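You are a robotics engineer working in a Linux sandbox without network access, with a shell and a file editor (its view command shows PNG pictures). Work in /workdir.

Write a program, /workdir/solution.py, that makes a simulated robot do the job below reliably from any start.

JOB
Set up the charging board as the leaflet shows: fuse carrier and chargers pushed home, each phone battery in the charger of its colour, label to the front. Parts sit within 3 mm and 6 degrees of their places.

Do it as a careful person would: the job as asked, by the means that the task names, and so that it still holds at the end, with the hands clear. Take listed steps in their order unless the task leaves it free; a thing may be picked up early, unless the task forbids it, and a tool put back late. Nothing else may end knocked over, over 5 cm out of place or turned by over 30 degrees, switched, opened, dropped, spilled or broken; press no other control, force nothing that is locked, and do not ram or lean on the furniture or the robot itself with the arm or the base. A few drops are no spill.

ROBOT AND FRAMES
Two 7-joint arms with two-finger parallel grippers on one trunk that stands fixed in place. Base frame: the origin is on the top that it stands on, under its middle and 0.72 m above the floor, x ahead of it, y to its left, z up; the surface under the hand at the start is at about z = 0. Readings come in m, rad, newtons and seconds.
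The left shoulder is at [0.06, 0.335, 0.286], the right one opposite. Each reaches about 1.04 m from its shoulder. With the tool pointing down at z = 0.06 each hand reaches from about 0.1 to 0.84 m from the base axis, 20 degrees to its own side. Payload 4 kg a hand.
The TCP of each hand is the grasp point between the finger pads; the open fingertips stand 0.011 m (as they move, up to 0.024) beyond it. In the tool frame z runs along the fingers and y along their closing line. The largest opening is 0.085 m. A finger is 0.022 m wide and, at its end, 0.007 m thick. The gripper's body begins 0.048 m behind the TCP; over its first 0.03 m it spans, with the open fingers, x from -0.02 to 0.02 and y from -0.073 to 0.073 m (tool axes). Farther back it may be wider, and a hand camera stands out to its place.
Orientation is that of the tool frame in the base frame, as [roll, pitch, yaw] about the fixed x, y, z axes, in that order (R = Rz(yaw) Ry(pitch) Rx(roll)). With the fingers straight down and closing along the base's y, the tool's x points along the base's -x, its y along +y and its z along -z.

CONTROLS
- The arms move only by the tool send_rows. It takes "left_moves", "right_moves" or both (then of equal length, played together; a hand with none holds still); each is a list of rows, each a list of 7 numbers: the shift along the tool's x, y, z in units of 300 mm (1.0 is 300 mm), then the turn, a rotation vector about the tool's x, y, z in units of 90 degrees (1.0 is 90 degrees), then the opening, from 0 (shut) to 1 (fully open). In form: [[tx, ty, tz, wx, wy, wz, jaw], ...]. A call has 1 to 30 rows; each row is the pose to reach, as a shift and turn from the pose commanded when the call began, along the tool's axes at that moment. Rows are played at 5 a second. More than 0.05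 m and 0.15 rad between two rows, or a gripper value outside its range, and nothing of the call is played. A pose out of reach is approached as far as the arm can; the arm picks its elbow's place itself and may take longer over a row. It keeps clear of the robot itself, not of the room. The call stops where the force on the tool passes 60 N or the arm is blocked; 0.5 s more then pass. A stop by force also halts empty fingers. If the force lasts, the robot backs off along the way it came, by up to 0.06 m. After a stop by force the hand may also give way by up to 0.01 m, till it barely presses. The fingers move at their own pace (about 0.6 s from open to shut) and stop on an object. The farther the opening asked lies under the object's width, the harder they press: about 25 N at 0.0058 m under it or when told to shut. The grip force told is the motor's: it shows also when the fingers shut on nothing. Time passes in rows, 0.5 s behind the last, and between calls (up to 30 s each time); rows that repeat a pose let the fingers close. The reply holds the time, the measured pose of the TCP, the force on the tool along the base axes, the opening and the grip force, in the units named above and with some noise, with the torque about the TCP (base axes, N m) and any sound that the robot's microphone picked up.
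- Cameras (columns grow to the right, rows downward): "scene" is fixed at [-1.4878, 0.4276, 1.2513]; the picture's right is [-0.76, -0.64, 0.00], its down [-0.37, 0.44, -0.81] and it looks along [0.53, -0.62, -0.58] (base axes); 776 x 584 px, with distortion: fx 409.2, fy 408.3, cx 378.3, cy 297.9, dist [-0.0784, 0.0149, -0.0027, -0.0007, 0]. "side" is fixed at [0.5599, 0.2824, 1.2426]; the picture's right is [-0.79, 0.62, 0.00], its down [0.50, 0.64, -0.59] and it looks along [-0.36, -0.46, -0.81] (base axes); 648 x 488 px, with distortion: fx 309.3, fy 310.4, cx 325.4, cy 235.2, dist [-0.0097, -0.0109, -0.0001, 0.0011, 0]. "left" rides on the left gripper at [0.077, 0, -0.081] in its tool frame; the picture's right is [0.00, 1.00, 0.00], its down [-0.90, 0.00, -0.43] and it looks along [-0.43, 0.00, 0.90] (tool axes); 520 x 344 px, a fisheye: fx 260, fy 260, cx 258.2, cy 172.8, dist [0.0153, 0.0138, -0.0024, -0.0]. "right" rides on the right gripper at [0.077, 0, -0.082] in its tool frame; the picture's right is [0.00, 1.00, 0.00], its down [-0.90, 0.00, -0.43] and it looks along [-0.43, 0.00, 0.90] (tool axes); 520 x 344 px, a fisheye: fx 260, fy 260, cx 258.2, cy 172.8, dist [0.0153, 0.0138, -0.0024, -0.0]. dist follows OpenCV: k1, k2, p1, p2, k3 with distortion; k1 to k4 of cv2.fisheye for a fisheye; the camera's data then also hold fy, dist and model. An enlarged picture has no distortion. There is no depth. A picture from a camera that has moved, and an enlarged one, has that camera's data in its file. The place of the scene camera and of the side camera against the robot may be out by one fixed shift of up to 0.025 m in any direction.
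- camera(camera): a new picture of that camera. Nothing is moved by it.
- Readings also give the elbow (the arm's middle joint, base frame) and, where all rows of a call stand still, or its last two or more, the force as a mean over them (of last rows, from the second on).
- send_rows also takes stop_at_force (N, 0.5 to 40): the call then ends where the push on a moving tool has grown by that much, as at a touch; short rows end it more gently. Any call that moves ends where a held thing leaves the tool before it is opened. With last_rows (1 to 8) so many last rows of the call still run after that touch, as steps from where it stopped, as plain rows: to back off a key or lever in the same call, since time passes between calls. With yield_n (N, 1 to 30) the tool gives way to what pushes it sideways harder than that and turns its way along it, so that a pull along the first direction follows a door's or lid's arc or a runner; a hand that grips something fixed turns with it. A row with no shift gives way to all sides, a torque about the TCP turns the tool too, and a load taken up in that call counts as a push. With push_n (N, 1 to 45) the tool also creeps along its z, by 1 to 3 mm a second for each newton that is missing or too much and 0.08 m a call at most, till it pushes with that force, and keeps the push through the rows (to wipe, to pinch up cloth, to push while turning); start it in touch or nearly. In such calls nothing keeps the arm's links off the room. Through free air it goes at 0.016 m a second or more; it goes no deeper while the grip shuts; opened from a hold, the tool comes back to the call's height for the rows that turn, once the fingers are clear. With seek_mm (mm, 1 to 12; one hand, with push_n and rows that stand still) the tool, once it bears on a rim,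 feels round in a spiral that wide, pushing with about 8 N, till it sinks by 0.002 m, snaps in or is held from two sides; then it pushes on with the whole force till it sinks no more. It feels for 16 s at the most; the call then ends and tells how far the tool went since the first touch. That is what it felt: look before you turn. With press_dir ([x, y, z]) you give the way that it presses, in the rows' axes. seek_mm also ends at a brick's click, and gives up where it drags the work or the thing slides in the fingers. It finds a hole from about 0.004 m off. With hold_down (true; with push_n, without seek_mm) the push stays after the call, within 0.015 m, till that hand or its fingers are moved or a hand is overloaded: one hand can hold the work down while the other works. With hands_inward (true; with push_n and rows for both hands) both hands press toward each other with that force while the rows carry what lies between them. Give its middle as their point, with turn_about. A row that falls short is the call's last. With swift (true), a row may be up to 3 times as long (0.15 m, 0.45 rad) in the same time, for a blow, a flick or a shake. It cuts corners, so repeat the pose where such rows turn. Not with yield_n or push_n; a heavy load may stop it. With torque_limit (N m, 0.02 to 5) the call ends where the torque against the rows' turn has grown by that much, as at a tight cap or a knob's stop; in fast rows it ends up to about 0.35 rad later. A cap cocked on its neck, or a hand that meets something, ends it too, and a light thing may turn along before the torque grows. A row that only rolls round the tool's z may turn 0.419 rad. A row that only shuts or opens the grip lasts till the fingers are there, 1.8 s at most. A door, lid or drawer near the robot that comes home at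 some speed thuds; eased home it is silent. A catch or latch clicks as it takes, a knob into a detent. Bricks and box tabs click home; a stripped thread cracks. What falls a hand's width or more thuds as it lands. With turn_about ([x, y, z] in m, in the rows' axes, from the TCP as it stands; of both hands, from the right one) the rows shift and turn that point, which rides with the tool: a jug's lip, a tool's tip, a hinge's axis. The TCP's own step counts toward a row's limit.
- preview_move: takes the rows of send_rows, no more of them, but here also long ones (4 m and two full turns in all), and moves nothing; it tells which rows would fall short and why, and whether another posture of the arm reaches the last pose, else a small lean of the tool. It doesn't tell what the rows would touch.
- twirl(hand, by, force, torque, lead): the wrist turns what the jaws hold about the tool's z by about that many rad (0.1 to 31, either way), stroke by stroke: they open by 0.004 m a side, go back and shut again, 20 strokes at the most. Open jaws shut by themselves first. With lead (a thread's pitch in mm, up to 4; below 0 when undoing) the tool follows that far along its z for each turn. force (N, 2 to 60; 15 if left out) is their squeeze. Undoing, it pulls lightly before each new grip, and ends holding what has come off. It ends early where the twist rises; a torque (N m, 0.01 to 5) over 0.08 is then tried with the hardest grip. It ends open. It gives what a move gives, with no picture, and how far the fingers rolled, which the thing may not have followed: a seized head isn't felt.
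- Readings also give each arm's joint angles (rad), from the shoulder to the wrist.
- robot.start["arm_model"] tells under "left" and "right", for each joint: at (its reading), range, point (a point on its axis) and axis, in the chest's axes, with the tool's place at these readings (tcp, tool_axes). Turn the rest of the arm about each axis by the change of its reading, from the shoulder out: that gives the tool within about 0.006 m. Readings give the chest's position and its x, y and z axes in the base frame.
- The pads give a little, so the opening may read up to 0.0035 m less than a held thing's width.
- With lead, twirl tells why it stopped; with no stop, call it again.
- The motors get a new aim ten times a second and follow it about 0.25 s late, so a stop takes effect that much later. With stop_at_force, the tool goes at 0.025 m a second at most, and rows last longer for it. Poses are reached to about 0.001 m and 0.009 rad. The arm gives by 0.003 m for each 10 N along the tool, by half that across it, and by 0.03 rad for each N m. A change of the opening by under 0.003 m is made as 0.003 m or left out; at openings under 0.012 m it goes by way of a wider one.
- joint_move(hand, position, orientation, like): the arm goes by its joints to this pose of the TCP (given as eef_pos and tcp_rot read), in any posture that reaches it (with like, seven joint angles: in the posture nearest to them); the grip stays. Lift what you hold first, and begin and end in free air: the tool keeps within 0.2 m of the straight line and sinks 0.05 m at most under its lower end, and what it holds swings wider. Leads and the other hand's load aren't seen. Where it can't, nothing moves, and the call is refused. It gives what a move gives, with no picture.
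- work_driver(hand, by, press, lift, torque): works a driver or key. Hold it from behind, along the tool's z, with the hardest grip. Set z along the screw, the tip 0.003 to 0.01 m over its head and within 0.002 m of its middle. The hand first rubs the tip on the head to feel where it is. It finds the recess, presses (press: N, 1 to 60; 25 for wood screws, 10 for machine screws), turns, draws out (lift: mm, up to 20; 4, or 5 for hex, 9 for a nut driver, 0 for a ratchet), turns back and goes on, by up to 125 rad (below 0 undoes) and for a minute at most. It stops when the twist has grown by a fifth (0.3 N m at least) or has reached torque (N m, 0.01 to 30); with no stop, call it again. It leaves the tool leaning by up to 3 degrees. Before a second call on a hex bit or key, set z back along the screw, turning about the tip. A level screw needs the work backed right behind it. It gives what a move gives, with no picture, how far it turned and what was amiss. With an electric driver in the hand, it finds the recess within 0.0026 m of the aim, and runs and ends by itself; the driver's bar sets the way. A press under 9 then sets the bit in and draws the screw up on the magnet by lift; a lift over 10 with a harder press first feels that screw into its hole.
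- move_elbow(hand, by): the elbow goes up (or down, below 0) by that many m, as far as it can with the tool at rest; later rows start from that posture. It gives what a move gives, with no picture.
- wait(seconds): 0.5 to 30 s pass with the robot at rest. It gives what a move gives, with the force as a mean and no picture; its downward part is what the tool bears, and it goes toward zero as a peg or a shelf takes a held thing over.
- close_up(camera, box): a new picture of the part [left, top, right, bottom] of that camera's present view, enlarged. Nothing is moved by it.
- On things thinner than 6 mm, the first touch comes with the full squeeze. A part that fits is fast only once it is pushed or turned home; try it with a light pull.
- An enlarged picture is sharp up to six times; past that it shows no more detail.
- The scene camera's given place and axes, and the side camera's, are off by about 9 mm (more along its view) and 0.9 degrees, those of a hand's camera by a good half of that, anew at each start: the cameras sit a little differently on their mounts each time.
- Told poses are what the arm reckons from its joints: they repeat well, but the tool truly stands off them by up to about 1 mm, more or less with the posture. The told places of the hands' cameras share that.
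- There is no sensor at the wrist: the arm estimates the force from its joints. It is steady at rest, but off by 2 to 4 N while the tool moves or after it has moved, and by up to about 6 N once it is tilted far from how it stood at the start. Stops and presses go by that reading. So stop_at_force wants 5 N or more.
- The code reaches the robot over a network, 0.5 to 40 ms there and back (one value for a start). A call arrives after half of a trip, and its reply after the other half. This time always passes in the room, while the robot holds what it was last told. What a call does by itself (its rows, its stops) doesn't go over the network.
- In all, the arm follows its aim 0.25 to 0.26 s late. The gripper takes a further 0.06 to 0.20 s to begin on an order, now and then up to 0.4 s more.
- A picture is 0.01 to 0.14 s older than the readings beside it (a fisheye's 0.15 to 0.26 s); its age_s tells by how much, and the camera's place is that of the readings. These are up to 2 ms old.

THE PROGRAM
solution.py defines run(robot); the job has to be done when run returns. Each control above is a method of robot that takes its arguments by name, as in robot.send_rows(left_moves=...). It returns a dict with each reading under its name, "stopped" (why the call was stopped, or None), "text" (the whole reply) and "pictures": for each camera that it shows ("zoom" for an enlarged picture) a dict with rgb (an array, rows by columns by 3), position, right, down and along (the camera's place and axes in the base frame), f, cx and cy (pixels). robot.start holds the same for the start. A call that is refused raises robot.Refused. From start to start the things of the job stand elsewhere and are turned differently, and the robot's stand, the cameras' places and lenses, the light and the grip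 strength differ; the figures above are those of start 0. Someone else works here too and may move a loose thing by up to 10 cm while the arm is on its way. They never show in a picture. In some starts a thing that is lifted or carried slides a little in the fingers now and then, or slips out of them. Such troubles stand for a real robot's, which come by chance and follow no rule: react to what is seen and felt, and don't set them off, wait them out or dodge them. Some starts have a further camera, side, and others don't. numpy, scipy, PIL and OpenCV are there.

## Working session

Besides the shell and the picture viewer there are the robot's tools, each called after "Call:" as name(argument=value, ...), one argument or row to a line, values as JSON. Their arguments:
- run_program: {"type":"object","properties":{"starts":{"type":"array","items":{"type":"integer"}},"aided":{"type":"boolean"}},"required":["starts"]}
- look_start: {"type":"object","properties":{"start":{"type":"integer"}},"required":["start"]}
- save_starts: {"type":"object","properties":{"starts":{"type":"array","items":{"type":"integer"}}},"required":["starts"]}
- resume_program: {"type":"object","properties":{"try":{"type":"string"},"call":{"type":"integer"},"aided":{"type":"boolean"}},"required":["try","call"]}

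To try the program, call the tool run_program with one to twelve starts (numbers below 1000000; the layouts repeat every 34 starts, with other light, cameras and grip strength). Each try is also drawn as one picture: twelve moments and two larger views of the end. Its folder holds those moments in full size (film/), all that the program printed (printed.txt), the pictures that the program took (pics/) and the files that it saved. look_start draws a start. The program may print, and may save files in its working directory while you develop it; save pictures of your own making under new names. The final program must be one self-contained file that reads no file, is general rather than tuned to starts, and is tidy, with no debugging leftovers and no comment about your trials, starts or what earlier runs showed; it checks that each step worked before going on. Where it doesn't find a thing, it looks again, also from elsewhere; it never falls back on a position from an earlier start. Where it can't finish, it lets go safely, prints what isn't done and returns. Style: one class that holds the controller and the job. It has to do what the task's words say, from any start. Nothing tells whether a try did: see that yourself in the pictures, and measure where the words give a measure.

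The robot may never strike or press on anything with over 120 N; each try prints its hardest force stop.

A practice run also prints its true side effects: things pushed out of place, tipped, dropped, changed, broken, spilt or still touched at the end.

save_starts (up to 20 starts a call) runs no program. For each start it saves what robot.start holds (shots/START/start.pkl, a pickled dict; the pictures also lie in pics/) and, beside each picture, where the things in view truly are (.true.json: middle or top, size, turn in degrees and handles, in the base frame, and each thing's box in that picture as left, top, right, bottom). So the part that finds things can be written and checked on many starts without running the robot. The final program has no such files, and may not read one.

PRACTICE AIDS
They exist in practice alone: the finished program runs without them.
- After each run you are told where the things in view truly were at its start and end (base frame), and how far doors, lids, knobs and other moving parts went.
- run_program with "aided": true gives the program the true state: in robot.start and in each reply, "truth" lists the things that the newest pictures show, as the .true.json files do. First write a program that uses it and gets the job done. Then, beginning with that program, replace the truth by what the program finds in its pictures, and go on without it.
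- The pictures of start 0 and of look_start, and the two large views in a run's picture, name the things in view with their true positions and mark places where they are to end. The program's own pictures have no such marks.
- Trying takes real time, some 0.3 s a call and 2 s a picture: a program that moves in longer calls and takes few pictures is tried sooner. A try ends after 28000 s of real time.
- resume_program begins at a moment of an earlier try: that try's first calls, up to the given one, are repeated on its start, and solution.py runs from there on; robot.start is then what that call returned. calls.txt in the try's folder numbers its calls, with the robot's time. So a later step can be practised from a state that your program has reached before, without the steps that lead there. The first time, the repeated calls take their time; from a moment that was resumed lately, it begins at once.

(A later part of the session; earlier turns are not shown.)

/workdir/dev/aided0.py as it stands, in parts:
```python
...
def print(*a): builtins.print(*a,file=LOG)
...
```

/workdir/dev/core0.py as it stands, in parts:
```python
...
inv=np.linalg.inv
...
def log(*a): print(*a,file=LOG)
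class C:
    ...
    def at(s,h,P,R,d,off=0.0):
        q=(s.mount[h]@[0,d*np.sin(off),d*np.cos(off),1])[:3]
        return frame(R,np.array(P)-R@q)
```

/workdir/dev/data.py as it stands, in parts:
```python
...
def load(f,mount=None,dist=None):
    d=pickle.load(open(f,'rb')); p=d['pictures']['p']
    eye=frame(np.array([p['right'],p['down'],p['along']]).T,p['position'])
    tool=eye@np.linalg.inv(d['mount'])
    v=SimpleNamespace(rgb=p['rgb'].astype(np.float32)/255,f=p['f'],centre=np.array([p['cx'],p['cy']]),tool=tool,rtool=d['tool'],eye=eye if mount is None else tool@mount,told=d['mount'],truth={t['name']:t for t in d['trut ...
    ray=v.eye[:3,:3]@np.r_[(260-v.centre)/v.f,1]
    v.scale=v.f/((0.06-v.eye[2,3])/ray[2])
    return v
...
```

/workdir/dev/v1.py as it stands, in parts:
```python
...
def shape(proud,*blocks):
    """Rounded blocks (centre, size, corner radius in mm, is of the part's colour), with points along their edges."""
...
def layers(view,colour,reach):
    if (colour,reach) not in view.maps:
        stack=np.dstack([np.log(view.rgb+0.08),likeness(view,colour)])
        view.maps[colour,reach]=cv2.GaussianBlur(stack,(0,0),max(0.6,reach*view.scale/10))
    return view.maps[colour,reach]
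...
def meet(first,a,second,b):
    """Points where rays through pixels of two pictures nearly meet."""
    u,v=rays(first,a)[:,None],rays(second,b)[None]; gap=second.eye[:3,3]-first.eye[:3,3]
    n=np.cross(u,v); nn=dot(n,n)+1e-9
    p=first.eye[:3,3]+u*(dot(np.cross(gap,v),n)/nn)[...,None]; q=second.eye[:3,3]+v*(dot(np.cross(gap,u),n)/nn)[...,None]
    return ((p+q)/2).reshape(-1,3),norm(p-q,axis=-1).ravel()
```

```bash
cd /workdir && grep -n "" runs/011_start31/log.txt | cut -c1-260 | grep -n -i -B3 -A3 "left the\|DROP" | head -30; grep -B4 -A2 MOVED runs/011_start26/log.txt | cut -c1-300; grep -h "heard" runs/011_start2[5-9]/log.txt | cut -c1-170 | head -14
```

```text
47-47:57.6 go [0.322 0.265 0.063] l [0.3223, 0.2657, 0.0627] Fz 1.1 w 0.0587 0.1 orange charger ([-0.0, -1.0, -19.0], -90.0, 0)  
48-48:59.2 rel {} l [0.3223, 0.2656, 0.0632] Fz 0.9 w 0.046 36.7 orange charger ([-0.0, -1.0, -19.0], -90.0, 0)  
49-49:60.3 rel {} l [0.3223, 0.2652, 0.0929] Fz -0.2 w 0.046 36.5 orange charger ([-0.0, -0.0, -19.0], -90.0, 0)  
50:50:61.4 go [0.322 0.265 0.19 ] l [0.3218, 0.265, 0.1906] Fz 1.0 w 0.0348 0.9 orange charger ([-3.0, -11.0, -147.0], -105.0, 0) ['stopped in row 3 (left hand): the held thing left the tool; '] 
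51-51:64.7 go [ 0.4595 -0.142   0.19  ] l [0.4599, -0.1411, 0.1904] Fz 1.4 w 0.0 29.4 orange charger ([-141.0, 395.0, -146.0], -105.0, 0)  
52:52:DROPPED {'name': 'orange charger', 'centre': [0.319, 0.254, 0.044], 'size': [0.046, 0.054, 0.059], 'yaw': -105.0, 'tilt': 0, 'foot_top_z': [0.014, 0.073]}
53-53:68.0 go [0.319 0.254 0.2  ] l [0.3182, 0.253, 0.2] Fz 2.1 w 0.0575 0.1 orange charger ([1.0, 1.0, -156.0], -105.0, 0)  
54-54:68.0 see l [0.3182, 0.253, 0.2] Fz 2.1 w 0.0575 0.1 orange charger ([1.0, 1.0, -156.0], -105.0, 0) ['taken'] 
55-55:69.1 go [0.319 0.254 0.108] l [0.3196, 0.2534, 0.1077] Fz 1.6 w 0.0575 0.1 orange charger ([-1.0, 1.0, -64.0], -105.0, 0)  
--
126-126:165.0 go [ 0.322 -0.298  0.112] r [0.3214, -0.298, 0.1124] Fz -0.3 w 0.0467 0.0 orange phone battery ([1.0, 0.0, -73.0], -90.0, 0)  
127-127:166.1 go [ 0.322 -0.298  0.067] r [0.3238, -0.2957, 0.0761] Fz 16.4 w 0.0495 4.1 orange phone battery ([-2.0, -4.0, -37.0], -90.0, 3)  CHANGED [('blue phone battery', [0.322, -0.248, 0.039], [0.323, -0.251, 0.041], -90.0, 12)]
128-128:167.5 rel {} r [0.3226, -0.2974, 0.0741] Fz 21.9 w 0.0508 26.6 orange phone battery ([-2.0, -4.0, -34.0], -90.0, 5)  
129:129:168.5 rel {} r [0.3213, -0.2978, 0.094] Fz -0.3 w 0.0 23.7 orange phone battery ([1.0, -2.0, -55.0], -90.0, 0) ['stopped in row 3 (right hand): the held thing left the tool;'] CHANGED [('blue phone battery', [0.323, -0.252, 0.042], [0.323, -0.246, 0.039], 
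130-130:169.6 go [ 0.322 -0.298  0.19 ] r [0.3216, -0.298, 0.1905] Fz -1.1 w 0.0 23.6 orange phone battery ([0.0, -2.0, -152.0], -90.0, 0)  
131-131:171.1 go [ 0.4675 -0.142   0.19  ] r [0.4676, -0.1411, 0.1891] Fz -1.5 w 0.0 23.3 orange phone battery ([-146.0, -159.0, -150.0], -90.0, 0)  
132:132:DROPPED {'name': 'orange phone battery', 'centre': [0.322, -0.3, 0.039], 'size': [0.034, 0.006, 0.053], 'yaw': -90.0, 'tilt': 0, 'foot_top_z': [0.012, 0.065]}
133-133:173.3 go [ 0.322 -0.3    0.2  ] r [0.3212, -0.2998, 0.1989] Fz 1.3 w 0.0465 0.1 orange phone battery ([1.0, -0.0, -160.0], -90.0, 0)  
134-134:173.3 see r [0.3212, -0.2998, 0.1989] Fz 1.3 w 0.0465 0.1 orange phone battery ([1.0, -0.0, -160.0], -90.0, 0) ['taken'] 
135-135:174.3 go [ 0.322 -0.3    0.112] r [0.3222, -0.2992, 0.112] Fz -1.1 w 0.0465 0.0 orange phone battery ([-0.0, -1.0, -73.0], -90.0, 0)  
140.0 go [ 0.322 -0.351  0.2  ] r [0.3223, -0.3518, 0.2007] Fz 0.9 w 0.0468 0.1 red phone battery ([-0.0, 1.0, -162.0], -90.0, 0)  
140.0 see r [0.3223, -0.3518, 0.2007] Fz 0.9 w 0.0468 0.1 red phone battery ([-0.0, 1.0, -162.0], -90.0, 0) ['taken'] 
140.9 go [ 0.322 -0.351  0.112] r [0.3221, -0.351, 0.1119] Fz -0.8 w 0.0468 0.1 red phone battery ([-0.0, 0.0, -73.0], -90.0, 0)  
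142.1 go [ 0.322 -0.351  0.067] r [0.3228, -0.3507, 0.0723] Fz 18.3 w 0.0538 12.8 red phone battery ([-1.0, -3.0, -32.0], -90.0, 7)  CHANGED [('orange phone battery', [0.322, -0.299, 0.039], [0.323, -0.304, 0.042], -90.0, 15)]
MOVED LATE [ 0.322 -0.351  0.039] {'name': 'red phone battery', 'centre': [0.322, -0.354, 0.04], 'size': [0.034, 0.006, 0.053], 'yaw': -90.0, 'tilt': 7, 'foot_top_z': [0.012, 0.068]}
143.0 rel {} r [0.3225, -0.3504, 0.1331] Fz -0.2 w 0.0468 0.0 red phone battery ([-1.0, -1.0, -94.0], -90.0, 1) ['stopped in row 3 (right hand): the held thing left the tool;'] CHANGED [('orange phone battery', [0.323, -0.304, 0.042], [0.322, -0.299, 0.039], -90.0, 0)]
143.9 go [ 0.322 -0.351  0.2  ] r [0.3215, -0.3508, 0.2003] Fz -1.3 w 0.0468 0.1 red phone battery ([-1.0, -0.0, -161.0], -90.0, 0)  
143.9 see r [0.3215, -0.3508, 0.2003] Fz -1.3 w 0.0468 0.1 red phone battery ([-1.0, -0.0, -161.0], -90.0, 0) ['taken'] 
144.9 go [ 0.321 -0.351  0.112] r [0.3206, -0.3507, 0.1117] Fz -1.0 w 0.0468 0.2 red phone battery ([0.0, -0.0, -73.0], -90.0, 0)  
146.3 go [ 0.321 -0.351  0.067] r [0.3228, -0.3503, 0.0715] Fz 16.7 w 0.0554 13.8 red phone battery ([-2.0, -4.0, -31.0], -90.0, 7)  CHANGED [('orange phone battery', [0.322, -0.299, 0.039], [0.323, -0.305, 0.042], -90.0, 16)]
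MOVED LATE [ 0.321 -0.351  0.039] {'name': 'red phone battery', 'centre': [0.321, -0.354, 0.04], 'size': [0.034, 0.006, 0.053], 'yaw': -90.0, 'tilt': 7, 'foot_top_z': [0.012, 0.069]}
147.2 rel {} r [0.3218, -0.3511, 0.1281] Fz -1.6 w 0.0445 0.4 red phone battery ([1.0, 0.0, -89.0], -90.0, 3) ['stopped in row 2 (right hand): the held thing left the tool;'] CHANGED [('orange phone battery', [0.323, -0.305, 0.042], [0.323, -0.298, 0.039], -90.0, 0)]
148.6 go [ 0.323 -0.351  0.2  ] r [0.3225, -0.3513, 0.1999] Fz -0.5 w 0.0472 0.0 red phone battery ([-1.0, 0.0, -161.0], -90.0, 0)  
--
170.0 go [ 0.322 -0.299  0.2  ] r [0.3212, -0.2983, 0.2017] Fz -1.6 w 0.0468 0.1 orange phone battery ([1.0, -1.0, -163.0], -90.0, 0)  
170.0 see r [0.3212, -0.2983, 0.2017] Fz -1.6 w 0.0468 0.1 orange phone battery ([1.0, -1.0, -163.0], -90.0, 0) ['taken'] 
170.9 go [ 0.322 -0.299  0.112] r [0.322, -0.2996, 0.1114] Fz 0.3 w 0.0468 0.1 orange phone battery ([0.0, 1.0, -72.0], -90.0, 0)  
172.1 go [ 0.322 -0.299  0.067] r [0.3237, -0.298, 0.0726] Fz 16.3 w 0.0534 12.0 orange phone battery ([-2.0, -4.0, -33.0], -90.0, 6)  CHANGED [('blue phone battery', [0.322, -0.247, 0.039], [0.323, -0.252, 0.042], -90.0, 14)]
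MOVED LATE [ 0.322 -0.299  0.039] {'name': 'orange phone battery', 'centre': [0.322, -0.302, 0.04], 'size': [0.034, 0.006, 0.053], 'yaw': -90.0, 'tilt': 6, 'foot_top_z': [0.012, 0.068]}
173.1 rel {} r [0.3232, -0.2981, 0.1282] Fz -0.2 w 0.0468 0.2 orange phone battery ([-2.0, -1.0, -89.0], -90.0, 0) ['stopped in row 2 (right hand): the held thing left the tool;'] CHANGED [('blue phone battery', [0.323, -0.252, 0.042], [0.322, -0.246, 0.039], -90.0, 0)]
174.0 go [ 0.321 -0.299  0.2  ] r [0.321, -0.2994, 0.1999] Fz -2.0 w 0.0468 0.1 orange phone battery ([0.0, 0.0, -161.0], -90.0, 0)  
14.3 rel {'push_n': 28} r [0.4601, -0.1961, 0.0871] Fz 28.6 w 0.022 26.9 fuse carrier ([-0.0, 0.0, -26.0], -90.0, 0) ['heard: snap'] 
36.2 rel {'push_n': 28} l [0.4607, 0.0556, 0.0921] Fz 25.8 w 0.0458 26.8 yellow charger ([-1.0, 0.0, -24.0], -90.0, 0) ['heard: snap'] 
53.5 rel {'push_n': 28} l [0.4597, 0.1216, 0.0905] Fz 26.1 w 0.0458 27.0 red charger ([0.0, 0.0, -22.0], -90.0, 0) ['heard: snap'] 
72.0 rel {'push_n': 28} l [0.4592, -0.1425, 0.0868] Fz 26.1 w 0.0458 27.0 orange charger ([1.0, 1.0, -19.0], -90.0, 0) ['heard: snap'] 
90.4 rel {'push_n': 28} l [0.4608, -0.0769, 0.0842] Fz 24.7 w 0.0458 27.1 blue charger ([-1.0, -0.0, -16.0], -90.0, 0) ['heard: snap'] 
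110.8 rel {'push_n': 28} l [0.4602, -0.0108, 0.088] Fz 26.9 w 0.0458 26.5 green charger ([-0.0, -0.0, -19.0], -90.0, 0) ['heard: snap'] 
14.2 rel {'push_n': 28} r [0.461, -0.1966, 0.0874] Fz 28.0 w 0.0218 29.7 fuse carrier ([-1.0, 1.0, -26.0], -89.0, 0) ['heard: snap'] 
33.6 rel {'push_n': 28} l [0.4605, 0.0558, 0.0872] Fz 26.7 w 0.046 29.8 yellow charger ([-1.0, 0.0, -19.0], -90.0, 0) ['heard: snap'] 
51.4 rel {'push_n': 28} l [0.46, 0.1215, 0.0861] Fz 26.8 w 0.046 29.9 red charger ([0.0, 1.0, -18.0], -90.0, 0) ['heard: snap'] 
70.8 rel {'push_n': 28} l [0.4597, -0.1424, 0.0868] Fz 26.5 w 0.046 29.9 orange charger ([0.0, 0.0, -19.0], -90.0, 0) ['heard: snap'] 
91.0 rel {'push_n': 28} l [0.4609, -0.0766, 0.0851] Fz 21.9 w 0.046 29.9 blue charger ([-1.0, -0.0, -17.0], -90.0, 0) ['heard: snap'] 
113.5 rel {'push_n': 28} l [0.4601, -0.0109, 0.0863] Fz 25.9 w 0.046 30.0 green charger ([-0.0, -0.0, -17.0], -90.0, 0) ['heard: snap'] 
14.2 rel {'push_n': 28} r [0.4606, -0.197, 0.0874] Fz 27.0 w 0.0221 32.1 fuse carrier ([-1.0, 1.0, -26.0], -90.0, 0) ['heard: snap'] 
33.1 rel {'push_n': 28} l [0.4603, 0.0553, 0.0875] Fz 26.3 w 0.046 31.6 yellow charger ([-0.0, 1.0, -19.0], -90.0, 0) ['heard: snap'] 
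```

```bash
mkdir -p /workdir/dev && cd /workdir && cat > dev/main.py <<'EOF'
"""Sets up the charging board: the fuse carrier, the chargers, then a phone battery in each charger.

Poses are 4 x 4 matrices in the base frame. A box is the matrix that maps the cube of corners
(+-1, +-1, +-1) onto it. With all in place, the frames of the strip and of the parts have x away
from the robot and z up. A step that did not work raises RuntimeError.
"""
from itertools import permutations, product
from types import SimpleNamespace

import cv2
import numpy as np
from numpy.linalg import inv, norm
from scipy.optimize import least_squares
from scipy.spatial import cKDTree
from scipy.spatial.transform import Rotation

MM = 0.001
X, Y, Z = np.eye(3)
CUBE = np.array([[*corner, 1] for corner in product((-1, 1), repeat=3)]).T

# The robot.
SIDES = {'left': 1, 'right': -1}
DOWN = np.diag([-1.0, 1.0, -1.0])
OPEN = 85 * MM
UPPER_ARM, FOREARM, HAND = 0.4208, 0.3145, 0.3095
JOINT_LIMITS = np.array([3.054, 2.199, 3.054, 2.53, 3.054, 2.042, 3.054])

# The kit. The strip's frame lies on its top face, in the middle socket.
STEP_ORDER = ('yellow', 'red', 'orange', 'blue', 'green')
PAINTS = {'red': (358, 11, 0.45), 'orange': (23, 9, 0.68), 'yellow': (48, 10, 0.5),
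          'green': (128, 30, 0.33), 'blue': (219, 18, 0.42)}  # hue, its spread, least saturation
PITCH = 66 * MM
STRIP_HEIGHT = 50 * MM
PIN_PLACES = ((-11.1, -11.1), (-11.1, 11.1), (11.1, 0))
HOLES = np.array([[x, y + 66 * k, 0] for k in range(-2, 3) for x, y in PIN_PLACES]
                 + [[0.3, -186, 0]]) * MM
SCREWS = np.array([[x, y, 0] for x in (-29.6, 30.4) for y in (-207, 167)]) * MM

# The job.
ATTEMPTS = 12
HEADROOM = 25 * MM
RECOGNISED = 0.36
DETOUR_COST, WORST_COST = 4, 40


# ------------------------------------------------------------------------------------ geometry

def unit(vectors):
    return vectors / np.maximum(norm(vectors, axis=-1, keepdims=True), 1e-12)


def dot(first, second):
    return np.sum(first * second, axis=-1)


def ramp(value, low, high):
    return np.clip((value - low) / (high - low), 0, 1)


def turn(vector):
    return Rotation.from_rotvec(vector).as_matrix()


def turn_vector(pose):
    return Rotation.from_matrix(pose[..., :3, :3]).as_rotvec()


def frame(rotation=np.eye(3), place=(0, 0, 0)):
    pose = np.eye(4)
    pose[:3, :3], pose[:3, 3] = rotation, place
    return pose


def shifted(pose, shift):
    return frame(place=shift) @ pose


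def nudged(pose, step):
    return pose @ frame(turn(step[3:]), step[:3])


def carry(pose, points):
    return np.asarray(points) @ pose[:3, :3].T + pose[:3, 3]


def apart(first, second):
    """Distance and angle between two poses."""
    return norm(first[:3, 3] - second[:3, 3]), norm(turn_vector(inv(first) @ second))


def twist(start, goal):
    """The part of the turn from start to goal that is about the tool's own axis."""
    *_, z, w = Rotation.from_matrix((inv(start) @ goal)[:3, :3]).as_quat(canonical=True)
    return 2 * np.arctan2(z, w)


def between(start, goal, laps=0, stride=0.04):
    """Poses up to the goal, a row apart, with so many whole turns added about the tool's axis."""
    roll = twist(start, goal) + 2 * np.pi * laps
    swing = turn_vector(inv(start) @ goal @ frame(turn(-Z * roll)))
    shift = goal[:3, 3] - start[:3, 3]
    count = int(max(norm(shift) / stride, (norm(swing) + abs(roll)) / 0.12)) + 1
    return np.array([shifted(start @ frame(turn(swing * s) @ turn(Z * roll * s)), shift * s)
                     for s in np.arange(1, count + 1) / count])


def box(centre, size):
    """A box from its centre and size in mm."""
    return frame(np.diag(size) * MM / 2, np.multiply(centre, MM))


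def corners(boxes):
    return np.swapaxes(boxes[..., :3, :] @ CUBE, -1, -2)


def heights(boxes):
    return corners(boxes)[..., 2]


def gaps(first, second):
    """The gap between each box of one set and each of another, along their separating axes."""
    a, b = np.broadcast_arrays(first[:, None, :3], second[None, :, :3])
    edges = np.swapaxes(np.concatenate([a[..., :3], b[..., :3]], axis=-1), -1, -2)
    crossed = np.cross(edges[..., :3, None, :], edges[..., None, 3:, :])
    axes = unit(np.concatenate([edges, crossed.reshape(*a.shape[:2], 9, 3) + 1e-9], axis=-2))
    extent = np.abs(axes @ np.swapaxes(edges, -1, -2)).sum(axis=-1)
    return (np.abs(axes @ (a[..., 3:] - b[..., 3:]))[..., 0] - extent).max(axis=-1)


def entries(boxes, eye, points):
    """The share of the way from the eye to each point at which each box is entered, or infinity."""
    inverse = inv(boxes)[:, :3]
    heading = inverse[..., :3] @ (points - eye).T + 1e-12
    middle, span = -(inverse @ np.r_[eye, 1])[..., None] / heading, 1 / np.abs(heading)
    enter, leave = (middle - span).max(axis=1), (middle + span).min(axis=1)
    return np.where((0 < enter) & (enter < leave), enter, np.inf).T


# --------------------------------------------------------------------------------- arm and hand

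def posture(hand, tool):
    """Joint angles for tool poses, with the elbow up and a little out, and how awkward they are."""
    side, swivel = SIDES[hand], np.linspace(-0.55, 1.55, 15)[:, None]
    closing, fingers, place = (tool[..., None, :3, column] for column in (1, 2, 3))
    wrist = place - HAND * fingers - [0.06, 0.333 * side, 0.286]
    span, line = norm(wrist, axis=-1, keepdims=True), unit(wrist)
    along = (UPPER_ARM ** 2 - FOREARM ** 2 + span ** 2) / (2 * span)
    up = unit(Z - line[..., 2:] * line)
    outward = np.cos(swivel) * up + np.sin(swivel) * side * np.cross(up, line)
    elbow = along * line + np.sqrt(np.maximum(UPPER_ARM ** 2 - along ** 2, 1e-6)) * outward
    upper, fore = unit(elbow), unit(wrist - elbow)
    hinges = [unit(np.cross(a, b)) for a, b in ((Z, upper), (upper, fore), (fore, fingers))]
    angles = [-side * np.arctan2(upper[..., 1], upper[..., 0])]
    links = (Z, upper, fore, fingers)
    for before, link, first, second in zip(links, links[1:], hinges, hinges[1:] + [-closing]):
        angles += [np.arccos(np.clip(dot(before, link), -1, 1)),
                   side * np.arctan2(dot(np.cross(first, second), link), dot(first, second))]
    angles = np.stack(angles, axis=-1)
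    room = JOINT_LIMITS - np.abs(angles)
    cost = ((swivel[:, 0] - 0.35) ** 2 + 20 * np.sum(np.maximum(0, 0.3 - room) ** 2, axis=-1)
            + 30 * np.maximum(0, 0.5 - angles[..., 5]) ** 2 + 3 * ramp(span[..., 0], 0.68, 0.725))
    cost += 1000 * ((room.min(axis=-1) < 0.03) | (span[..., 0] > 0.725))
    best = np.argmin(cost, axis=-1)[..., None, None]
    return np.take_along_axis(angles, best, axis=-2)[..., 0, :], cost.min(axis=-1)


def strain(hand, tools):
    """The cost of working at these tool poses: by their lean, their heading and the arm's posture."""
    lean = np.arccos(np.clip(-tools[:, 2, 2], -1, 1))
    cost, usable = np.full(len(tools), np.inf), lean < 1.1
    low = tools[usable]
    arm = np.maximum(posture(hand, low)[1], posture(hand, shifted(low, Z * 0.12))[1])
    cost[usable] = (lean[usable] / 0.55) ** 2 + 0.4 * (1 + low[:, 0, 0]) + arm / 2
    return cost


def fingertip(opening):
    """How far the fingertips stand beyond the grasp point."""
    return np.interp(opening / MM, [0, 22, 34, 46, 54, 85], [24, 24, 23, 21.5, 20, 11]) * MM


def gripper(opening, closed_to=None):
    """Boxes of the hand in the tool frame, with the fingertips as far out as they get on closing."""
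    half, tip = opening / 2 / MM, fingertip(closed_to or opening) / MM
    blocks = [((0, 0, -63), (40, 146, 30)), ((-3, 0, -200), (90, 96, 236)),
              ((69, 0, -120), (64, 60, 96))]
    for side in (1, -1):
        blocks += [((0, side * (half + 3.5), tip - 19), (22, 7, 38)),
                   ((0, side * (half + 10), tip - 26), (14, 6.5, 40)),
                   ((0, side * (half + 13), tip - 58), (30, 26, 26))]
    return np.array([box(*block) for block in blocks])


# ------------------------------------------------------------------------------------ the parts

def kind_of_part(blocks, **facts):
    """A model from blocks (centre, size and edge radius in mm, whether in the part's colour)."""
    edges = []
    for index, (centre, size, radius, _) in enumerate(blocks):
        core = np.array(size) / 2 - radius
        for along, a, b in ((X, Y, Z), (Y, Z, X), (Z, X, Y)):
            count = min(round(core @ along / 1.3), 10)
            for s, t, i in product((1, -1), (1, -1), range(count)):
                point = centre + core * (s * a + t * b + along * (2 * i + 1 - count) / count * 0.92)
                edges.append([*point * MM, *along, *s * a, *t * b, radius * MM, index])
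    points, along, first, second, radius, owner = np.split(np.array(edges), [3, 6, 9, 12, 13], axis=1)
    return SimpleNamespace(
        boxes=np.array([box(centre, size) for centre, size, _, _ in blocks]),
        cores=np.array([box(centre, np.subtract(size, r / 2)) for centre, size, r, _ in blocks]),
        solid=np.array([box(centre, size) for centre, size, _, _ in blocks if min(size) > 1]),
        painted=np.array([block[3] for block in blocks]), points=points, along=along,
        faces=(first, second), radius=radius, owner=owner[:, 0].astype(int), **facts)


# bulk: size of its patch of colour; sunk: below this a stand may hide it; catch: how far short of
# home it stops without a push; push: force that seats it; headings: ways round that it enters.
FUSE = kind_of_part(
    [((0, 0, 0), (15.8, 21.8, 14), 1.5, True), ((0, 0, -16), (6, 6, 18), 2.9, False)],
    bulk=17 * MM, sunk=7.5 * MM, catch=4 * MM, push=30, headings=8)
CHARGER = kind_of_part(
    [((0, 0, 0), (54, 46, 22), 3, True), ((8.1, 0, 18), (13.6, 41.9, 14), 0, True),
     ((8.1, 0, 25), (8.9, 37.5, 0.1), 0, True), ((11.1, 0, -22.5), (8, 4, 23), 0, False),
     ((-11.1, 11.1, -20), (4, 6.4, 18), 0, False), ((-11.1, -11.1, -20), (4, 6.4, 18), 0, False)],
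    bulk=44 * MM, sunk=12 * MM, catch=8 * MM, push=30, headings=1)
BATTERY = kind_of_part(
    [((0, 0, 0), (5.8, 34, 53), 1.2, True), ((-2.9, 0, 7.5), (0.1, 29.3, 31.6), 0, False)],
    bulk=36 * MM, sunk=10 * MM, catch=0, push=10, headings=2)
LYING = [turn(axis * np.pi / 2) for axis in (Y, -Y, X, -X)]


def pinches(kind, pose):
    """Ways to pinch a part as it lies: tool pose and way out in its frame, width and cost."""
    found, patch = [], np.array(list(product(np.linspace(-0.96, 0.96, 25), repeat=2)))
    for block, closing in product(kind.solid, (X, -X, Y, -Y)):
        centre, half = block[:3, 3], np.diag(block)[:3]
        if half.min() < 2.5 * MM or abs(closing @ pose[2, :3]) > 0.7:
            continue
        up = max((a for a in (X, Y, Z, -X, -Y, -Z) if a @ closing == 0), key=pose[2, :3].dot)
        across = np.cross(closing, up)
        thick, tall, broad = np.abs([closing, up, across]) @ half
        face = centre + patch @ [up * tall, across * broad]
        depths = np.unique(np.minimum(np.array([5, 8, 11, 14, 18, 23]) * MM, 2 * tall - 1.5 * MM))
        for lean, depth, shift in product(np.radians(np.arange(-60, 61, 15)), depths,
                                          np.linspace(-0.9, 0.9, 7) * (broad + 5 * MM)):
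            along = np.sin(lean) * across - np.cos(lean) * up
            rotation = np.c_[np.cross(closing, along), closing, along]
            tip = centre + up * (tall - depth + 11 * MM * abs(np.sin(lean))) + across * shift
            local = (face - tip) @ rotation
            touched = (np.abs(local[:, 0]) < 11 * MM) & (local[:, 2] < 0) & (local[:, 2] > -0.037)
            area = touched.mean() * 4 * tall * broad / MM ** 2
            if area > 10:
                off_axis = norm(face[touched, :2].mean(axis=0))
                found.append(SimpleNamespace(
                    tool=frame(rotation, tip - along * fingertip(2 * thick)), up=up, width=2 * thick,
                    cost=(250 / area) ** 0.6 + (off_axis / (10 * MM)) ** 2))
    return found


def crowding(pinch, openings, obstacles):
    """For each opening, the cost of the hand's nearness to obstacles given in the part's frame."""
    hands = pinch.tool @ np.array([gripper(opening, pinch.width) for opening in openings])
    hands = np.stack([hands, shifted(hands, pinch.up * 12 * MM)], axis=1).reshape(-1, 4, 4)
    room = gaps(hands, obstacles).reshape(len(openings), -1, len(obstacles)).min(axis=1)
    return np.sum(np.where(room > 0.8 * MM, (2.2 * MM / np.maximum(room, 1e-6)) ** 2, np.inf), axis=1)


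# ------------------------------------------------------------------------------------- pictures

def project(view, points):
    local = carry(inv(view.eye), points)
    return local[..., :2] / np.maximum(local[..., 2:], 1e-3) * view.f + view.centre


def on_level(view, pixels, height):
    """Where the rays through these pixels meet a level plane."""
    flat = (np.reshape(pixels, (-1, 2)) - view.centre) / view.f
    rays = np.c_[flat, np.ones(len(flat))] @ view.eye[:3, :3].T
    return view.eye[:3, 3] + rays * (height - view.eye[2, 3]) / np.minimum(rays[:, 2:], -0.05)


def sample(view, layer, points):
    """The values of a layer of a picture at a table of points."""
    pixels = project(view, points).astype(np.float32)
    return cv2.remap(layer, pixels, None, cv2.INTER_LINEAR, borderMode=cv2.BORDER_REPLICATE)


def in_sight(view, points, others=np.empty((0, 4, 4))):
    """Which points lie in the picture, hidden neither by the fingers nor by the other boxes."""
    eye, pixels = view.eye[:3, 3], project(view, points)
    free = entries(np.r_[view.fingers, others], eye, points).min(axis=1)
    inside = np.all((pixels > 4) & (pixels < np.array(view.rgb.shape[1::-1]) - 5), axis=1)
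    return inside & (free > 1 - 3 * MM / norm(points - eye, axis=1))


def likeness(view, colour):
    """For each pixel, how well it shows this colour, from 0 to 1."""
    if colour not in view.layers:
        smooth = cv2.GaussianBlur(view.rgb, (0, 0), 0.8)
        hue, saturation, value = cv2.split(cv2.cvtColor(smooth, cv2.COLOR_RGB2HSV))
        if colour == 'black':
            small = cv2.resize(value * 255, None, fx=0.25, fy=0.25, interpolation=cv2.INTER_AREA)
            ground = cv2.medianBlur(small.astype(np.uint8), 2 * int(9 * MM * view.scale) + 3) / 255
            darkness = ramp(value / (cv2.resize(ground, value.shape[::-1]) + 0.01), 0.8, 0.55)
            like = darkness * ramp(saturation, 0.6, 0.4)
        else:
            middle, spread, vivid = PAINTS[colour]
            like = (ramp(np.abs((hue - middle + 180) % 360 - 180), spread + 4, spread - 2)
                    * ramp(saturation, vivid - 0.12, vivid + 0.05) * ramp(value, 0.04, 0.1))
        view.layers[colour] = like.astype(np.float32)
    return view.layers[colour]


def dark_spots(view):
    """Pixels of small dark marks on a bright ground."""
    grey = cv2.GaussianBlur(view.rgb.mean(axis=2), (0, 0), 0.7)
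    size = int(14 * MM * view.scale) | 1
    depth = 1 - grey / (cv2.morphologyEx(grey, cv2.MORPH_CLOSE, np.ones((size, size))) + 1e-3)
    _, labels, stats, _ = cv2.connectedComponentsWithStats((depth > 0.25).astype(np.uint8))
    spots = []
    for index, (left, top, wide, high, area) in enumerate(stats[1:], 1):
        border = min(left, top, grey.shape[1] - left - wide, grey.shape[0] - top - high)
        compact = area > 0.4 * wide * high and max(wide, high) < 4 * min(wide, high)
        if border > 2 and compact and 8 < area / (view.scale * MM) ** 2 < 160:
            window = np.s_[top - 2:top + high + 2, left - 2:left + wide + 2]
            near = cv2.dilate((labels[window] == index).astype(np.uint8), np.ones((5, 5))) > 0
            weight = ramp(depth[window] / np.percentile(depth[window][near], 85), 0.3, 0.8) * near
            moments = cv2.moments(weight.astype(np.float32))
            spots.append(np.array([moments['m10'], moments['m01']]) / moments['m00']
                         + [left - 2, top - 2])
    return np.reshape(spots, (-1, 2))


def match_strip(view, height):
    """How many of the strip's holes and screws a picture shows, and the strip's pose by them."""
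    seen = on_level(view, dark_spots(view), height) @ [1, 1j, 0]
    marks = np.r_[HOLES, SCREWS] @ [1, 1j, 0]
    a, b = np.nonzero(np.triu(np.abs(marks[:, None] - marks) > 0.15))
    factor = (seen[:, None, None] - seen[None, :, None]) / (marks[a] - marks[b])
    first, second, pair = np.nonzero(np.abs(np.abs(factor) - 1) < 0.12)
    if not len(first):
        return 0, None
    factor = factor[first, second, pair]
    origin = seen[first] - factor * marks[a[pair]]
    placed = origin[:, None] + factor[:, None] * marks
    miss, _ = cKDTree(np.c_[seen.real, seen.imag]).query(
        np.stack([placed.real, placed.imag], axis=-1), distance_upper_bound=4 * MM)
    votes = np.sum(1 - ramp(miss, 0, 4 * MM) ** 2, axis=1)
    best, eye = np.argmax(votes), view.eye[:3, 3]
    place = eye + ([origin[best].real, origin[best].imag, height] - eye) / abs(factor[best])
    return votes[best], frame(turn(Z * np.angle(factor[best])), place)


def match_holes(view, strip, slack):
    """Holes of the strip and their pixels, all off their expected places by about the same shift."""
    spots = dark_spots(view)
    offset = carry(inv(strip), on_level(view, spots, strip[2, 3]))[:, None] - HOLES
    spot, hole = np.nonzero(norm(offset, axis=2) < slack)
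    if len(spot):
        offset = offset[spot, hole]
        agree = 1 - ramp(norm(offset[:, None] - offset, axis=2), 0, slack / 4) ** 2
        keep = agree[np.argmax(agree.sum(axis=1) - norm(offset, axis=1) / slack)] > 0
        spot, hole = spot[keep], hole[keep]
    return HOLES[hole], spots[spot]


def adjust(views, strip):
    """The camera's error on its mount and the strip's pose that explain the holes in all pictures."""
    told, matches, step = [view.eye for view in views], [], np.zeros(10)

    def unpack(step):
        return nudged(np.eye(4), step[:6]), nudged(strip, np.r_[step[6:9], 0, 0, step[9]])

    def misses(step):
        (error, board), sways = unpack(step), step[10:].reshape(-1, 6)
        terms = [step[:6] / np.repeat([0.02, 0.04], 3), (sways / np.repeat([0.0008, 0.003], 3)).ravel()]
        for view, eye, (holes, spots), sway in zip(views, told, matches, sways):
            view.eye = nudged(eye, sway) @ error
            terms.append((project(view, carry(board, holes)) - spots).ravel() / view.scale / (0.1 * MM))
        return np.concatenate(terms)

    for view in views:
        error, board = unpack(step)
        view.eye = view.eye @ error
        matches.append(match_holes(view, board, 22 * MM))
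        step = least_squares(misses, np.r_[step, np.zeros(6)], loss='soft_l1', x_scale=MM, ftol=1e-3).x
    fit = least_squares(misses, step, loss='cauchy', x_scale=MM, f_scale=2, ftol=1e-4)
    if sum(len(holes) >= 3 for holes, _ in matches) < 6 or np.median(np.abs(fit.fun)) > 3:
        raise RuntimeError('the pictures of the strip do not agree')
    return unpack(fit.x)


def read_row(view):
    """The colours of the evenly spaced chargers in the leaflet's drawing, left to right, or None."""
    places, colours = [], []
    for colour in PAINTS:
        mask = cv2.morphologyEx(likeness(view, colour), cv2.MORPH_OPEN, np.ones((3, 3))) > 0.3
        mask = cv2.morphologyEx(mask.astype(np.uint8), cv2.MORPH_CLOSE, np.ones((5, 5)))
        _, _, stats, centres = cv2.connectedComponentsWithStats(mask)
        for area, centre in zip(stats[1:, 4] / (view.scale * MM) ** 2, centres[1:]):
            if 10 < area < 250:
                places.append(centre)
                colours.append(colour)
    row, least, places = None, 0.15, np.array(places)
    for left, right in permutations(places, 2):
        pitch = norm(right - left) / 4
        if (left - right)[0] > 3.5 * pitch and 6 * MM < pitch / view.scale < 25 * MM:
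            miss = norm(np.linspace(left, right, 5)[:, None] - places, axis=2) / pitch
            found = [colours[index] for index in miss.argmin(axis=1)]
            if len(set(found)) == 5 and miss.min(axis=1).max() < least:
                row, least = found, miss.min(axis=1).max()
    return row


def outline(part, pose, view, others):
    """Points on the edges of a part that a picture shows, their normals, and which bound its colour."""
    kind, eye = part.kind, carry(inv(pose), view.eye[:3, 3])
    ray, (a, b) = unit(kind.points - eye), kind.faces
    normal = unit(np.cross(kind.along, ray))
    normal *= np.sign(dot(normal, a + b))[:, None]
    rim = (dot(normal, a) >= 0) & (dot(normal, b) >= 0)
    keep = rim | (dot(ray, a) < -0.1) & (dot(ray, b) < -0.1) & (kind.radius[:, 0] < 1.3 * MM)
    points = (kind.points + kind.radius * np.where(rim[:, None], normal, (a + b) * 0.707))[keep]
    normal, rim, owner = normal[keep], rim[keep], kind.owner[keep]
    enter = entries(kind.cores, eye, points)
    enter[np.arange(len(points)), owner] = np.inf
    beside = entries(kind.cores[kind.painted], eye, points + normal * 1.2 * MM).min(axis=1)
    outer = rim & kind.painted[owner] & np.isinf(beside)
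    points, normal = carry(pose, points), normal @ pose[:3, :3].T
    seen = (enter.min(axis=1) > 1 - 0.6 * MM / norm(eye)) & in_sight(view, points, others)
    if abs(pose[2, 2]) > 0.9 and not part.held:
        seen &= points[:, 2] > pose[2, 3] - kind.sunk
    return points[seen], normal[seen], outer[seen]


def find_edges(view, colour, points, normal, outer, reach):
    """How far along its normal the picture's edge lies from each point, its weight and its merit."""
    if (colour, reach) not in view.layers:
        stack = np.dstack([np.log(view.rgb + 0.08), likeness(view, colour)])
        view.layers[colour, reach] = cv2.GaussianBlur(stack, (0, 0), max(0.6, reach * view.scale / 10))
    taps, each = np.linspace(-1, 1, 15), np.arange(len(points))
    profile = sample(view, view.layers[colour, reach],
                     points[:, None] + normal[:, None] * taps[:, None] * reach)
    change = profile[:, :-2] - profile[:, 2:]
    contrast, like = norm(change[..., :3], axis=2), np.pad(profile[..., 3], ((0, 0), (2, 2)), 'edge')
    fall = np.maximum(0, like[:, :-6] - like[:, 6:])
    if reach > 2.5 * MM:
        strength = np.where(outer[:, None], np.maximum(0, change[..., 3]), contrast * 0.3)
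    else:
        strength = contrast * np.where(outer[:, None], 0.3 + 1.5 * fall, 1)
    best = np.argmax((strength * np.exp(-taps[1:-1] ** 2))[:, 1:-1], axis=1) + 1
    before, peak, after = (strength[each, best + i] for i in (-1, 0, 1))
    fraction = np.clip((after - before) / np.maximum(4 * peak - 2 * before - 2 * after, 1e-6), -0.7, 0.7)
    weight = ramp(peak, 0.03, 0.2) * (peak >= 0.9 * np.maximum(before, after))
    merit = weight * np.where(outer, ramp(fall[each, best], 0, 0.3), 1)
    return (taps[best + 1] + fraction / 7) * reach, weight, merit


def stiffness(axes, shifts, turns):
    """Weights that hold a fit to its start, from the likely shifts (mm) and turns (degrees)."""
    spread = np.r_[np.multiply(shifts, MM), np.radians(turns)]
    both = np.kron(np.eye(2), axes[:3, :3])
    return both * (0.6 * MM / spread) ** 2 @ both.T


def refine(part, views, start, reaches, others, hold=np.zeros((6, 6))):
    """Moves a part's model onto the edges within these reaches (mm). Gives a score and the pose."""
    pose, damping = start, np.diag(np.repeat([0.3, 0.3 * 0.02 ** 2], 3))
    for reach in np.multiply(reaches, MM):
        table = []
        for view in views:
            points, normal, outer = outline(part, pose, view, others)
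            if len(points) > 4:
                table.append(np.c_[normal, np.cross(points - pose[:3, 3], normal), np.where(outer, 1, 0.5),
                                   np.transpose(find_edges(view, part.colour, points, normal, outer, reach))])
        if not table:
            return 0.0, pose
        table = np.concatenate(table)
        slopes, (share, offset, weight, merit) = table[:, :6], table[:, 6:].T
        drift, step = np.r_[(pose - start)[:3, 3], turn_vector(pose @ inv(start))], np.zeros(6)
        for _ in range(4):
            trusted = slopes.T * share * weight / (1 + ((offset - slopes @ step) / (0.2 * reach)) ** 2)
            step = np.linalg.solve(trusted @ slopes + damping + hold, trusted @ offset - hold @ drift)
        pose = frame(turn(step[3:]) @ pose[:3, :3], pose[:3, 3] + step[:3])
    close = np.exp(-((offset - slopes @ step) / (0.3 * reach)) ** 2)
    return np.sum(close * merit * share) / (share.sum() + 4), pose


def paint_match(part, views, pose, others):
    """The share of a part's faces that show its colour, or its label, where the model has them."""
    inner = carry(pose @ part.kind.boxes[0], list(product(np.linspace(-0.8, 0.8, 5), repeat=3)))
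    matches = []
    for view in views:
        eye = view.eye[:3, 3]
        enter = entries(pose @ part.kind.boxes, eye, inner)
        points = eye + (inner - eye) * np.minimum(enter.min(axis=1, keepdims=True), 1)
        like = sample(view, likeness(view, part.colour), points[None])[0]
        match = np.where(part.kind.painted[enter.argmin(axis=1)], like, 1 - like)
        matches += list(match[in_sight(view, points, others)])
    return sum(matches) / (len(matches) + 5)


def recognise(part, views, place, others, floor):
    """Tries a part's model about a place, lying and turned every way. Gives a score and the pose."""
    fits = [(0, frame(turn(Z * heading * np.pi / 6) @ rest, place))
            for rest in [np.eye(3), DOWN, *LYING] for heading in range(12)]
    for keep, reaches in ((72, (16, 16, 8)), (24, (8, 8, 4, 4)), (8, (4, 2, 2, 1.2, 1.2))):
        fits = [refine(part, views, pose, reaches, others) for _, pose in fits[:keep]]
        fits = [(score * (0.3 + 0.7 * paint_match(part, views, pose, others))
                 * ramp(heights(pose @ part.kind.cores).min(), floor - reaches[-1] * 3 * MM - 4 * MM,
                        floor - reaches[-1] * MM - 2 * MM), pose) for score, pose in fits]
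        fits.sort(key=lambda fit: -fit[0])
    return fits[0]


def likely_places(part, views, grid, twin):
    """Points of the grid where the pictures agree on a patch of the part's colour, the best first."""
    total, count = np.zeros(len(grid)), np.zeros(len(grid))
    for view in views:
        like = likeness(view, part.colour).copy()
        for hull in project(view, corners(np.r_[view.fingers[:-2], twin])).clip(-5000, 5000):
            cv2.fillConvexPoly(like, cv2.convexHull(hull.astype(np.int32)), 0)
        size = int(part.kind.bulk * view.scale)
        if part.kind is BATTERY:
            like = cv2.morphologyEx(like, cv2.MORPH_CLOSE, np.ones((size, size)))
        patch = cv2.blur(like, (size, size)) - cv2.blur(like, (2 * size, 2 * size))
        seen = in_sight(view, grid.reshape(-1, 3)).reshape(grid.shape[:2])
        total, count = total + np.sqrt(sample(view, patch, grid).clip(0)) * seen, count + seen
    votes, points, places = (total / (count + 0.5) * (count > 1)).ravel(), grid.reshape(-1, 3), []
    while len(places) < 5 and votes.max() > 0.15:
        places.append(points[votes.argmax()])
        votes[norm(points - places[-1], axis=1) < 25 * MM] = 0
    return places


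def reads_upside_down(views, pose):
    """Whether the word on the fuse carrier's head matches better with the carrier turned round."""
    word = cv2.putText(np.zeros((70, 200), np.uint8), 'FUSE', (8, 56), cv2.FONT_HERSHEY_SIMPLEX, 2, 255, 8)
    left, top, wide, high = cv2.boundingRect(word)
    word = cv2.resize(word[top:top + high, left:left + wide], (62, 18), interpolation=cv2.INTER_AREA)
    word = cv2.GaussianBlur(word.astype(np.float32), (0, 0), 1)
    down, right = np.mgrid[-15:16, -37:38] * MM / 4
    face = carry(pose, np.dstack([-down, -right, np.full(down.shape, 7 * MM)]))
    patches = [sample(view, view.rgb.mean(axis=2), face) for view in views]
    upright, turned = (sum(cv2.matchTemplate(patch, template, cv2.TM_CCOEFF_NORMED).max()
                           for patch in patches) for template in (word, np.rot90(word, 2).copy()))
    return turned > upright


# -------------------------------------------------------------------------- controller and job

class BoardSetter:
    """Works with one hand at a time, and looks through that hand's camera."""

    def __init__(self, robot):
        self.robot, self.state = robot, robot.start
        self.setbacks = (RuntimeError, robot.Refused)
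        self.cameras = {}
        for self.hand in SIDES:
            picture = robot.camera(camera=self.hand)['pictures'][self.hand]
            self.cameras[self.hand] = SimpleNamespace(
                mount=inv(self.tool) @ self.told_eye(picture), error=np.eye(4), f=picture['f'],
                centre=np.array([picture['cx'], picture['cy']]), size=picture['rgb'].shape[1::-1])
        self.jaw, self.load = OPEN, None
        self.strip, self.floor, self.row, self.stands = None, 12 * MM, None, []
        self.fuse = self.new_part('fuse carrier', FUSE, 'black')
        self.chargers = [self.new_part(f'{colour} charger', CHARGER, colour) for colour in STEP_ORDER]
        self.batteries = [self.new_part(f'{host.colour} phone battery', BATTERY, host.colour, host)
                          for host in self.chargers]
        self.parts = [self.fuse, *self.chargers, *self.batteries]

    @staticmethod
    def new_part(name, kind, colour, host=None):
        return SimpleNamespace(name=name, kind=kind, colour=colour, host=host, pose=None,
                               held=False, pushed=False, done=False)

    @staticmethod
    def told_eye(picture):
        axes = np.transpose([picture['right'], picture['down'], picture['along']])
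        return frame(axes, picture['position'])

    # What is known of the robot and of the table.

    @property
    def tool(self):
        rotation = Rotation.from_euler('xyz', self.state[f'{self.hand}_tcp_rot'])
        return frame(rotation.as_matrix(), self.state[f'{self.hand}_eef_pos'])

    @property
    def width(self):
        return self.state[f'{self.hand}_grip_width']

    def things(self, without=None):
        """Boxes of the mat and of all that is known to be on it."""
        boxes = [box((400, 0, self.floor / MM - 50), (2000, 2000, 100)), *self.stands]
        if self.strip is not None:
            boxes += [self.strip @ box((0.3, -20, -16), (76, 388, 32)),
                      self.strip @ box((-2, -20, -41), (110, 430, 18))]
        for part in self.parts:
            if part is not without and part.pose is not None and not part.held:
                boxes += list(part.pose @ part.kind.solid)
        return np.array(boxes)

    def things_near(self, place, part, reach=0.08):
        boxes = self.things(part)
        return boxes[gaps(frame(np.eye(3) * reach, place)[None], boxes)[0] < 0]

    def ceiling(self):
        """The height above which the hand and its load may go anywhere."""
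        unseen = any(part.pose is None for part in self.parts)
        top = max(heights(self.things()).max(), self.floor + STRIP_HEIGHT)
        return top + HEADROOM + 0.03 * unseen

    def overhang(self, tools):
        """How far the hand and its load hang below the grasp point at these poses."""
        boxes = gripper(self.load.width if self.load else min(self.jaw, self.width))
        if self.load:
            boxes = np.r_[boxes, inv(self.load.tool) @ self.load.part.kind.solid]
        return -(tools[..., 2, :3] @ corners(boxes).reshape(-1, 3).T).min()

    def home(self, part):
        if part.host:
            return part.host.pose @ frame(place=(8 * MM, 0, 37.5 * MM))
        if part is self.fuse:
            return self.strip @ frame(place=HOLES[-1] + Z * 8 * MM)
        return self.strip @ frame(place=(0, (2 - self.row.index(part.colour)) * PITCH, 11 * MM))

    # Moving.

    def rows(self, poses):
        steps = inv(self.tool) @ poses
        return np.c_[steps[:, :3, 3] / 0.3, turn_vector(steps) / (np.pi / 2),
                     np.full(len(steps), self.jaw / OPEN)].tolist()

    def send(self, rows, **options):
        self.state = self.robot.send_rows(**{f'{self.hand}_moves': rows}, **options)
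        self.check_load()

    def check_load(self):
        if self.load and (self.width < self.load.width - 5 * MM
                          or 'left the tool' in (self.state['stopped'] or '')):
            self.forget_load()
            raise RuntimeError('it slipped out of the fingers')

    def forget_load(self):
        part = self.load.part
        part.pose, part.held, self.load = self.tool @ inv(self.load.tool), False, None

    def stay(self, count=1, **options):
        self.send([[0, 0, 0, 0, 0, 0, self.jaw / OPEN]] * count, **options)

    def set_jaw(self, opening):
        self.jaw = opening
        self.stay()

    def follow(self, poses):
        for first in range(0, len(poses), 24):
            stretch = poses[first:first + 24]
            self.send(self.rows(stretch))
            distance, angle = apart(self.tool, stretch[-1])
            if distance > 8 * MM or angle > 0.06:
                raise RuntimeError(f'the arm fell short ({self.state["stopped"]})')

    def glide(self, goal, stride=0.04):
        if np.any(np.greater(apart(self.tool, goal), (0.2 * MM, 0.003))):
            self.follow(between(self.tool, goal, stride=stride))

    def feel(self, goal):
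        """Goes slowly toward the goal, and stops at a touch."""
        self.send(self.rows(between(self.tool, goal, stride=0.01)), stop_at_force=8)

    def rise(self, height):
        self.glide(shifted(self.tool, Z * max(0, height - self.tool[2, 3])))

    def swing_to(self, goal):
        """Goes by the joints, through free air, into the arm's usual posture."""
        _, x, y, z = 0, *goal[:3, :3]
        angles = [np.arctan2(z[1], z[2]), -np.arcsin(z[0]), np.arctan2(y[0], x[0])]
        self.state = self.robot.joint_move(
            hand=self.hand, position=goal[:3, 3].tolist(), orientation=list(map(float, angles)),
            like=posture(self.hand, goal)[0].tolist())
        self.check_load()

    def travel(self, goal, jaw=None):
        """Goes up to the ceiling, across, and down to the goal."""
        side, start = SIDES[self.hand], self.tool
        wrist = self.state[f'{self.hand}_joint angles'][6] + side * twist(start, goal)
        laps = round(side * (posture(self.hand, goal)[0][6] - wrist) / (2 * np.pi))
        level = self.ceiling() + self.overhang(np.r_[[start], between(start, goal, laps)])
        self.rise(level)
        self.jaw = self.jaw if jaw is None else jaw
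        path = between(self.tool, shifted(goal, Z * max(0, level - goal[2, 3])), laps)
        outline_of_path = np.r_[path[::len(path) // 24 + 1], [path[-1], goal]]
        preview = self.robot.preview_move(**{f'{self.hand}_moves': self.rows(outline_of_path)})
        if 'fall short' in preview['text']:
            level = self.ceiling() + 0.14
            self.rise(level)
            self.swing_to(shifted(goal, Z * max(0, level - goal[2, 3])))
        else:
            self.follow(path)
        self.glide(goal)

    def parking_place(self):
        return frame(DOWN, (0.36, 0.38 * SIDES[self.hand], 0.3))

    def use(self, hand):
        """Parks the other hand, if that one was at work."""
        if hand != self.hand:
            self.travel(self.parking_place(), OPEN)
            self.hand = hand

    def use_hand_near(self, place):
        if place[1] * SIDES[self.hand] < -0.16:
            self.use('left' if place[1] > 0 else 'right')

    # Looking.

    def snap(self, point, radius):
        """An enlarged picture of what lies about a point, taken with the arm at rest."""
        self.state = self.robot.wait(seconds=0.5)
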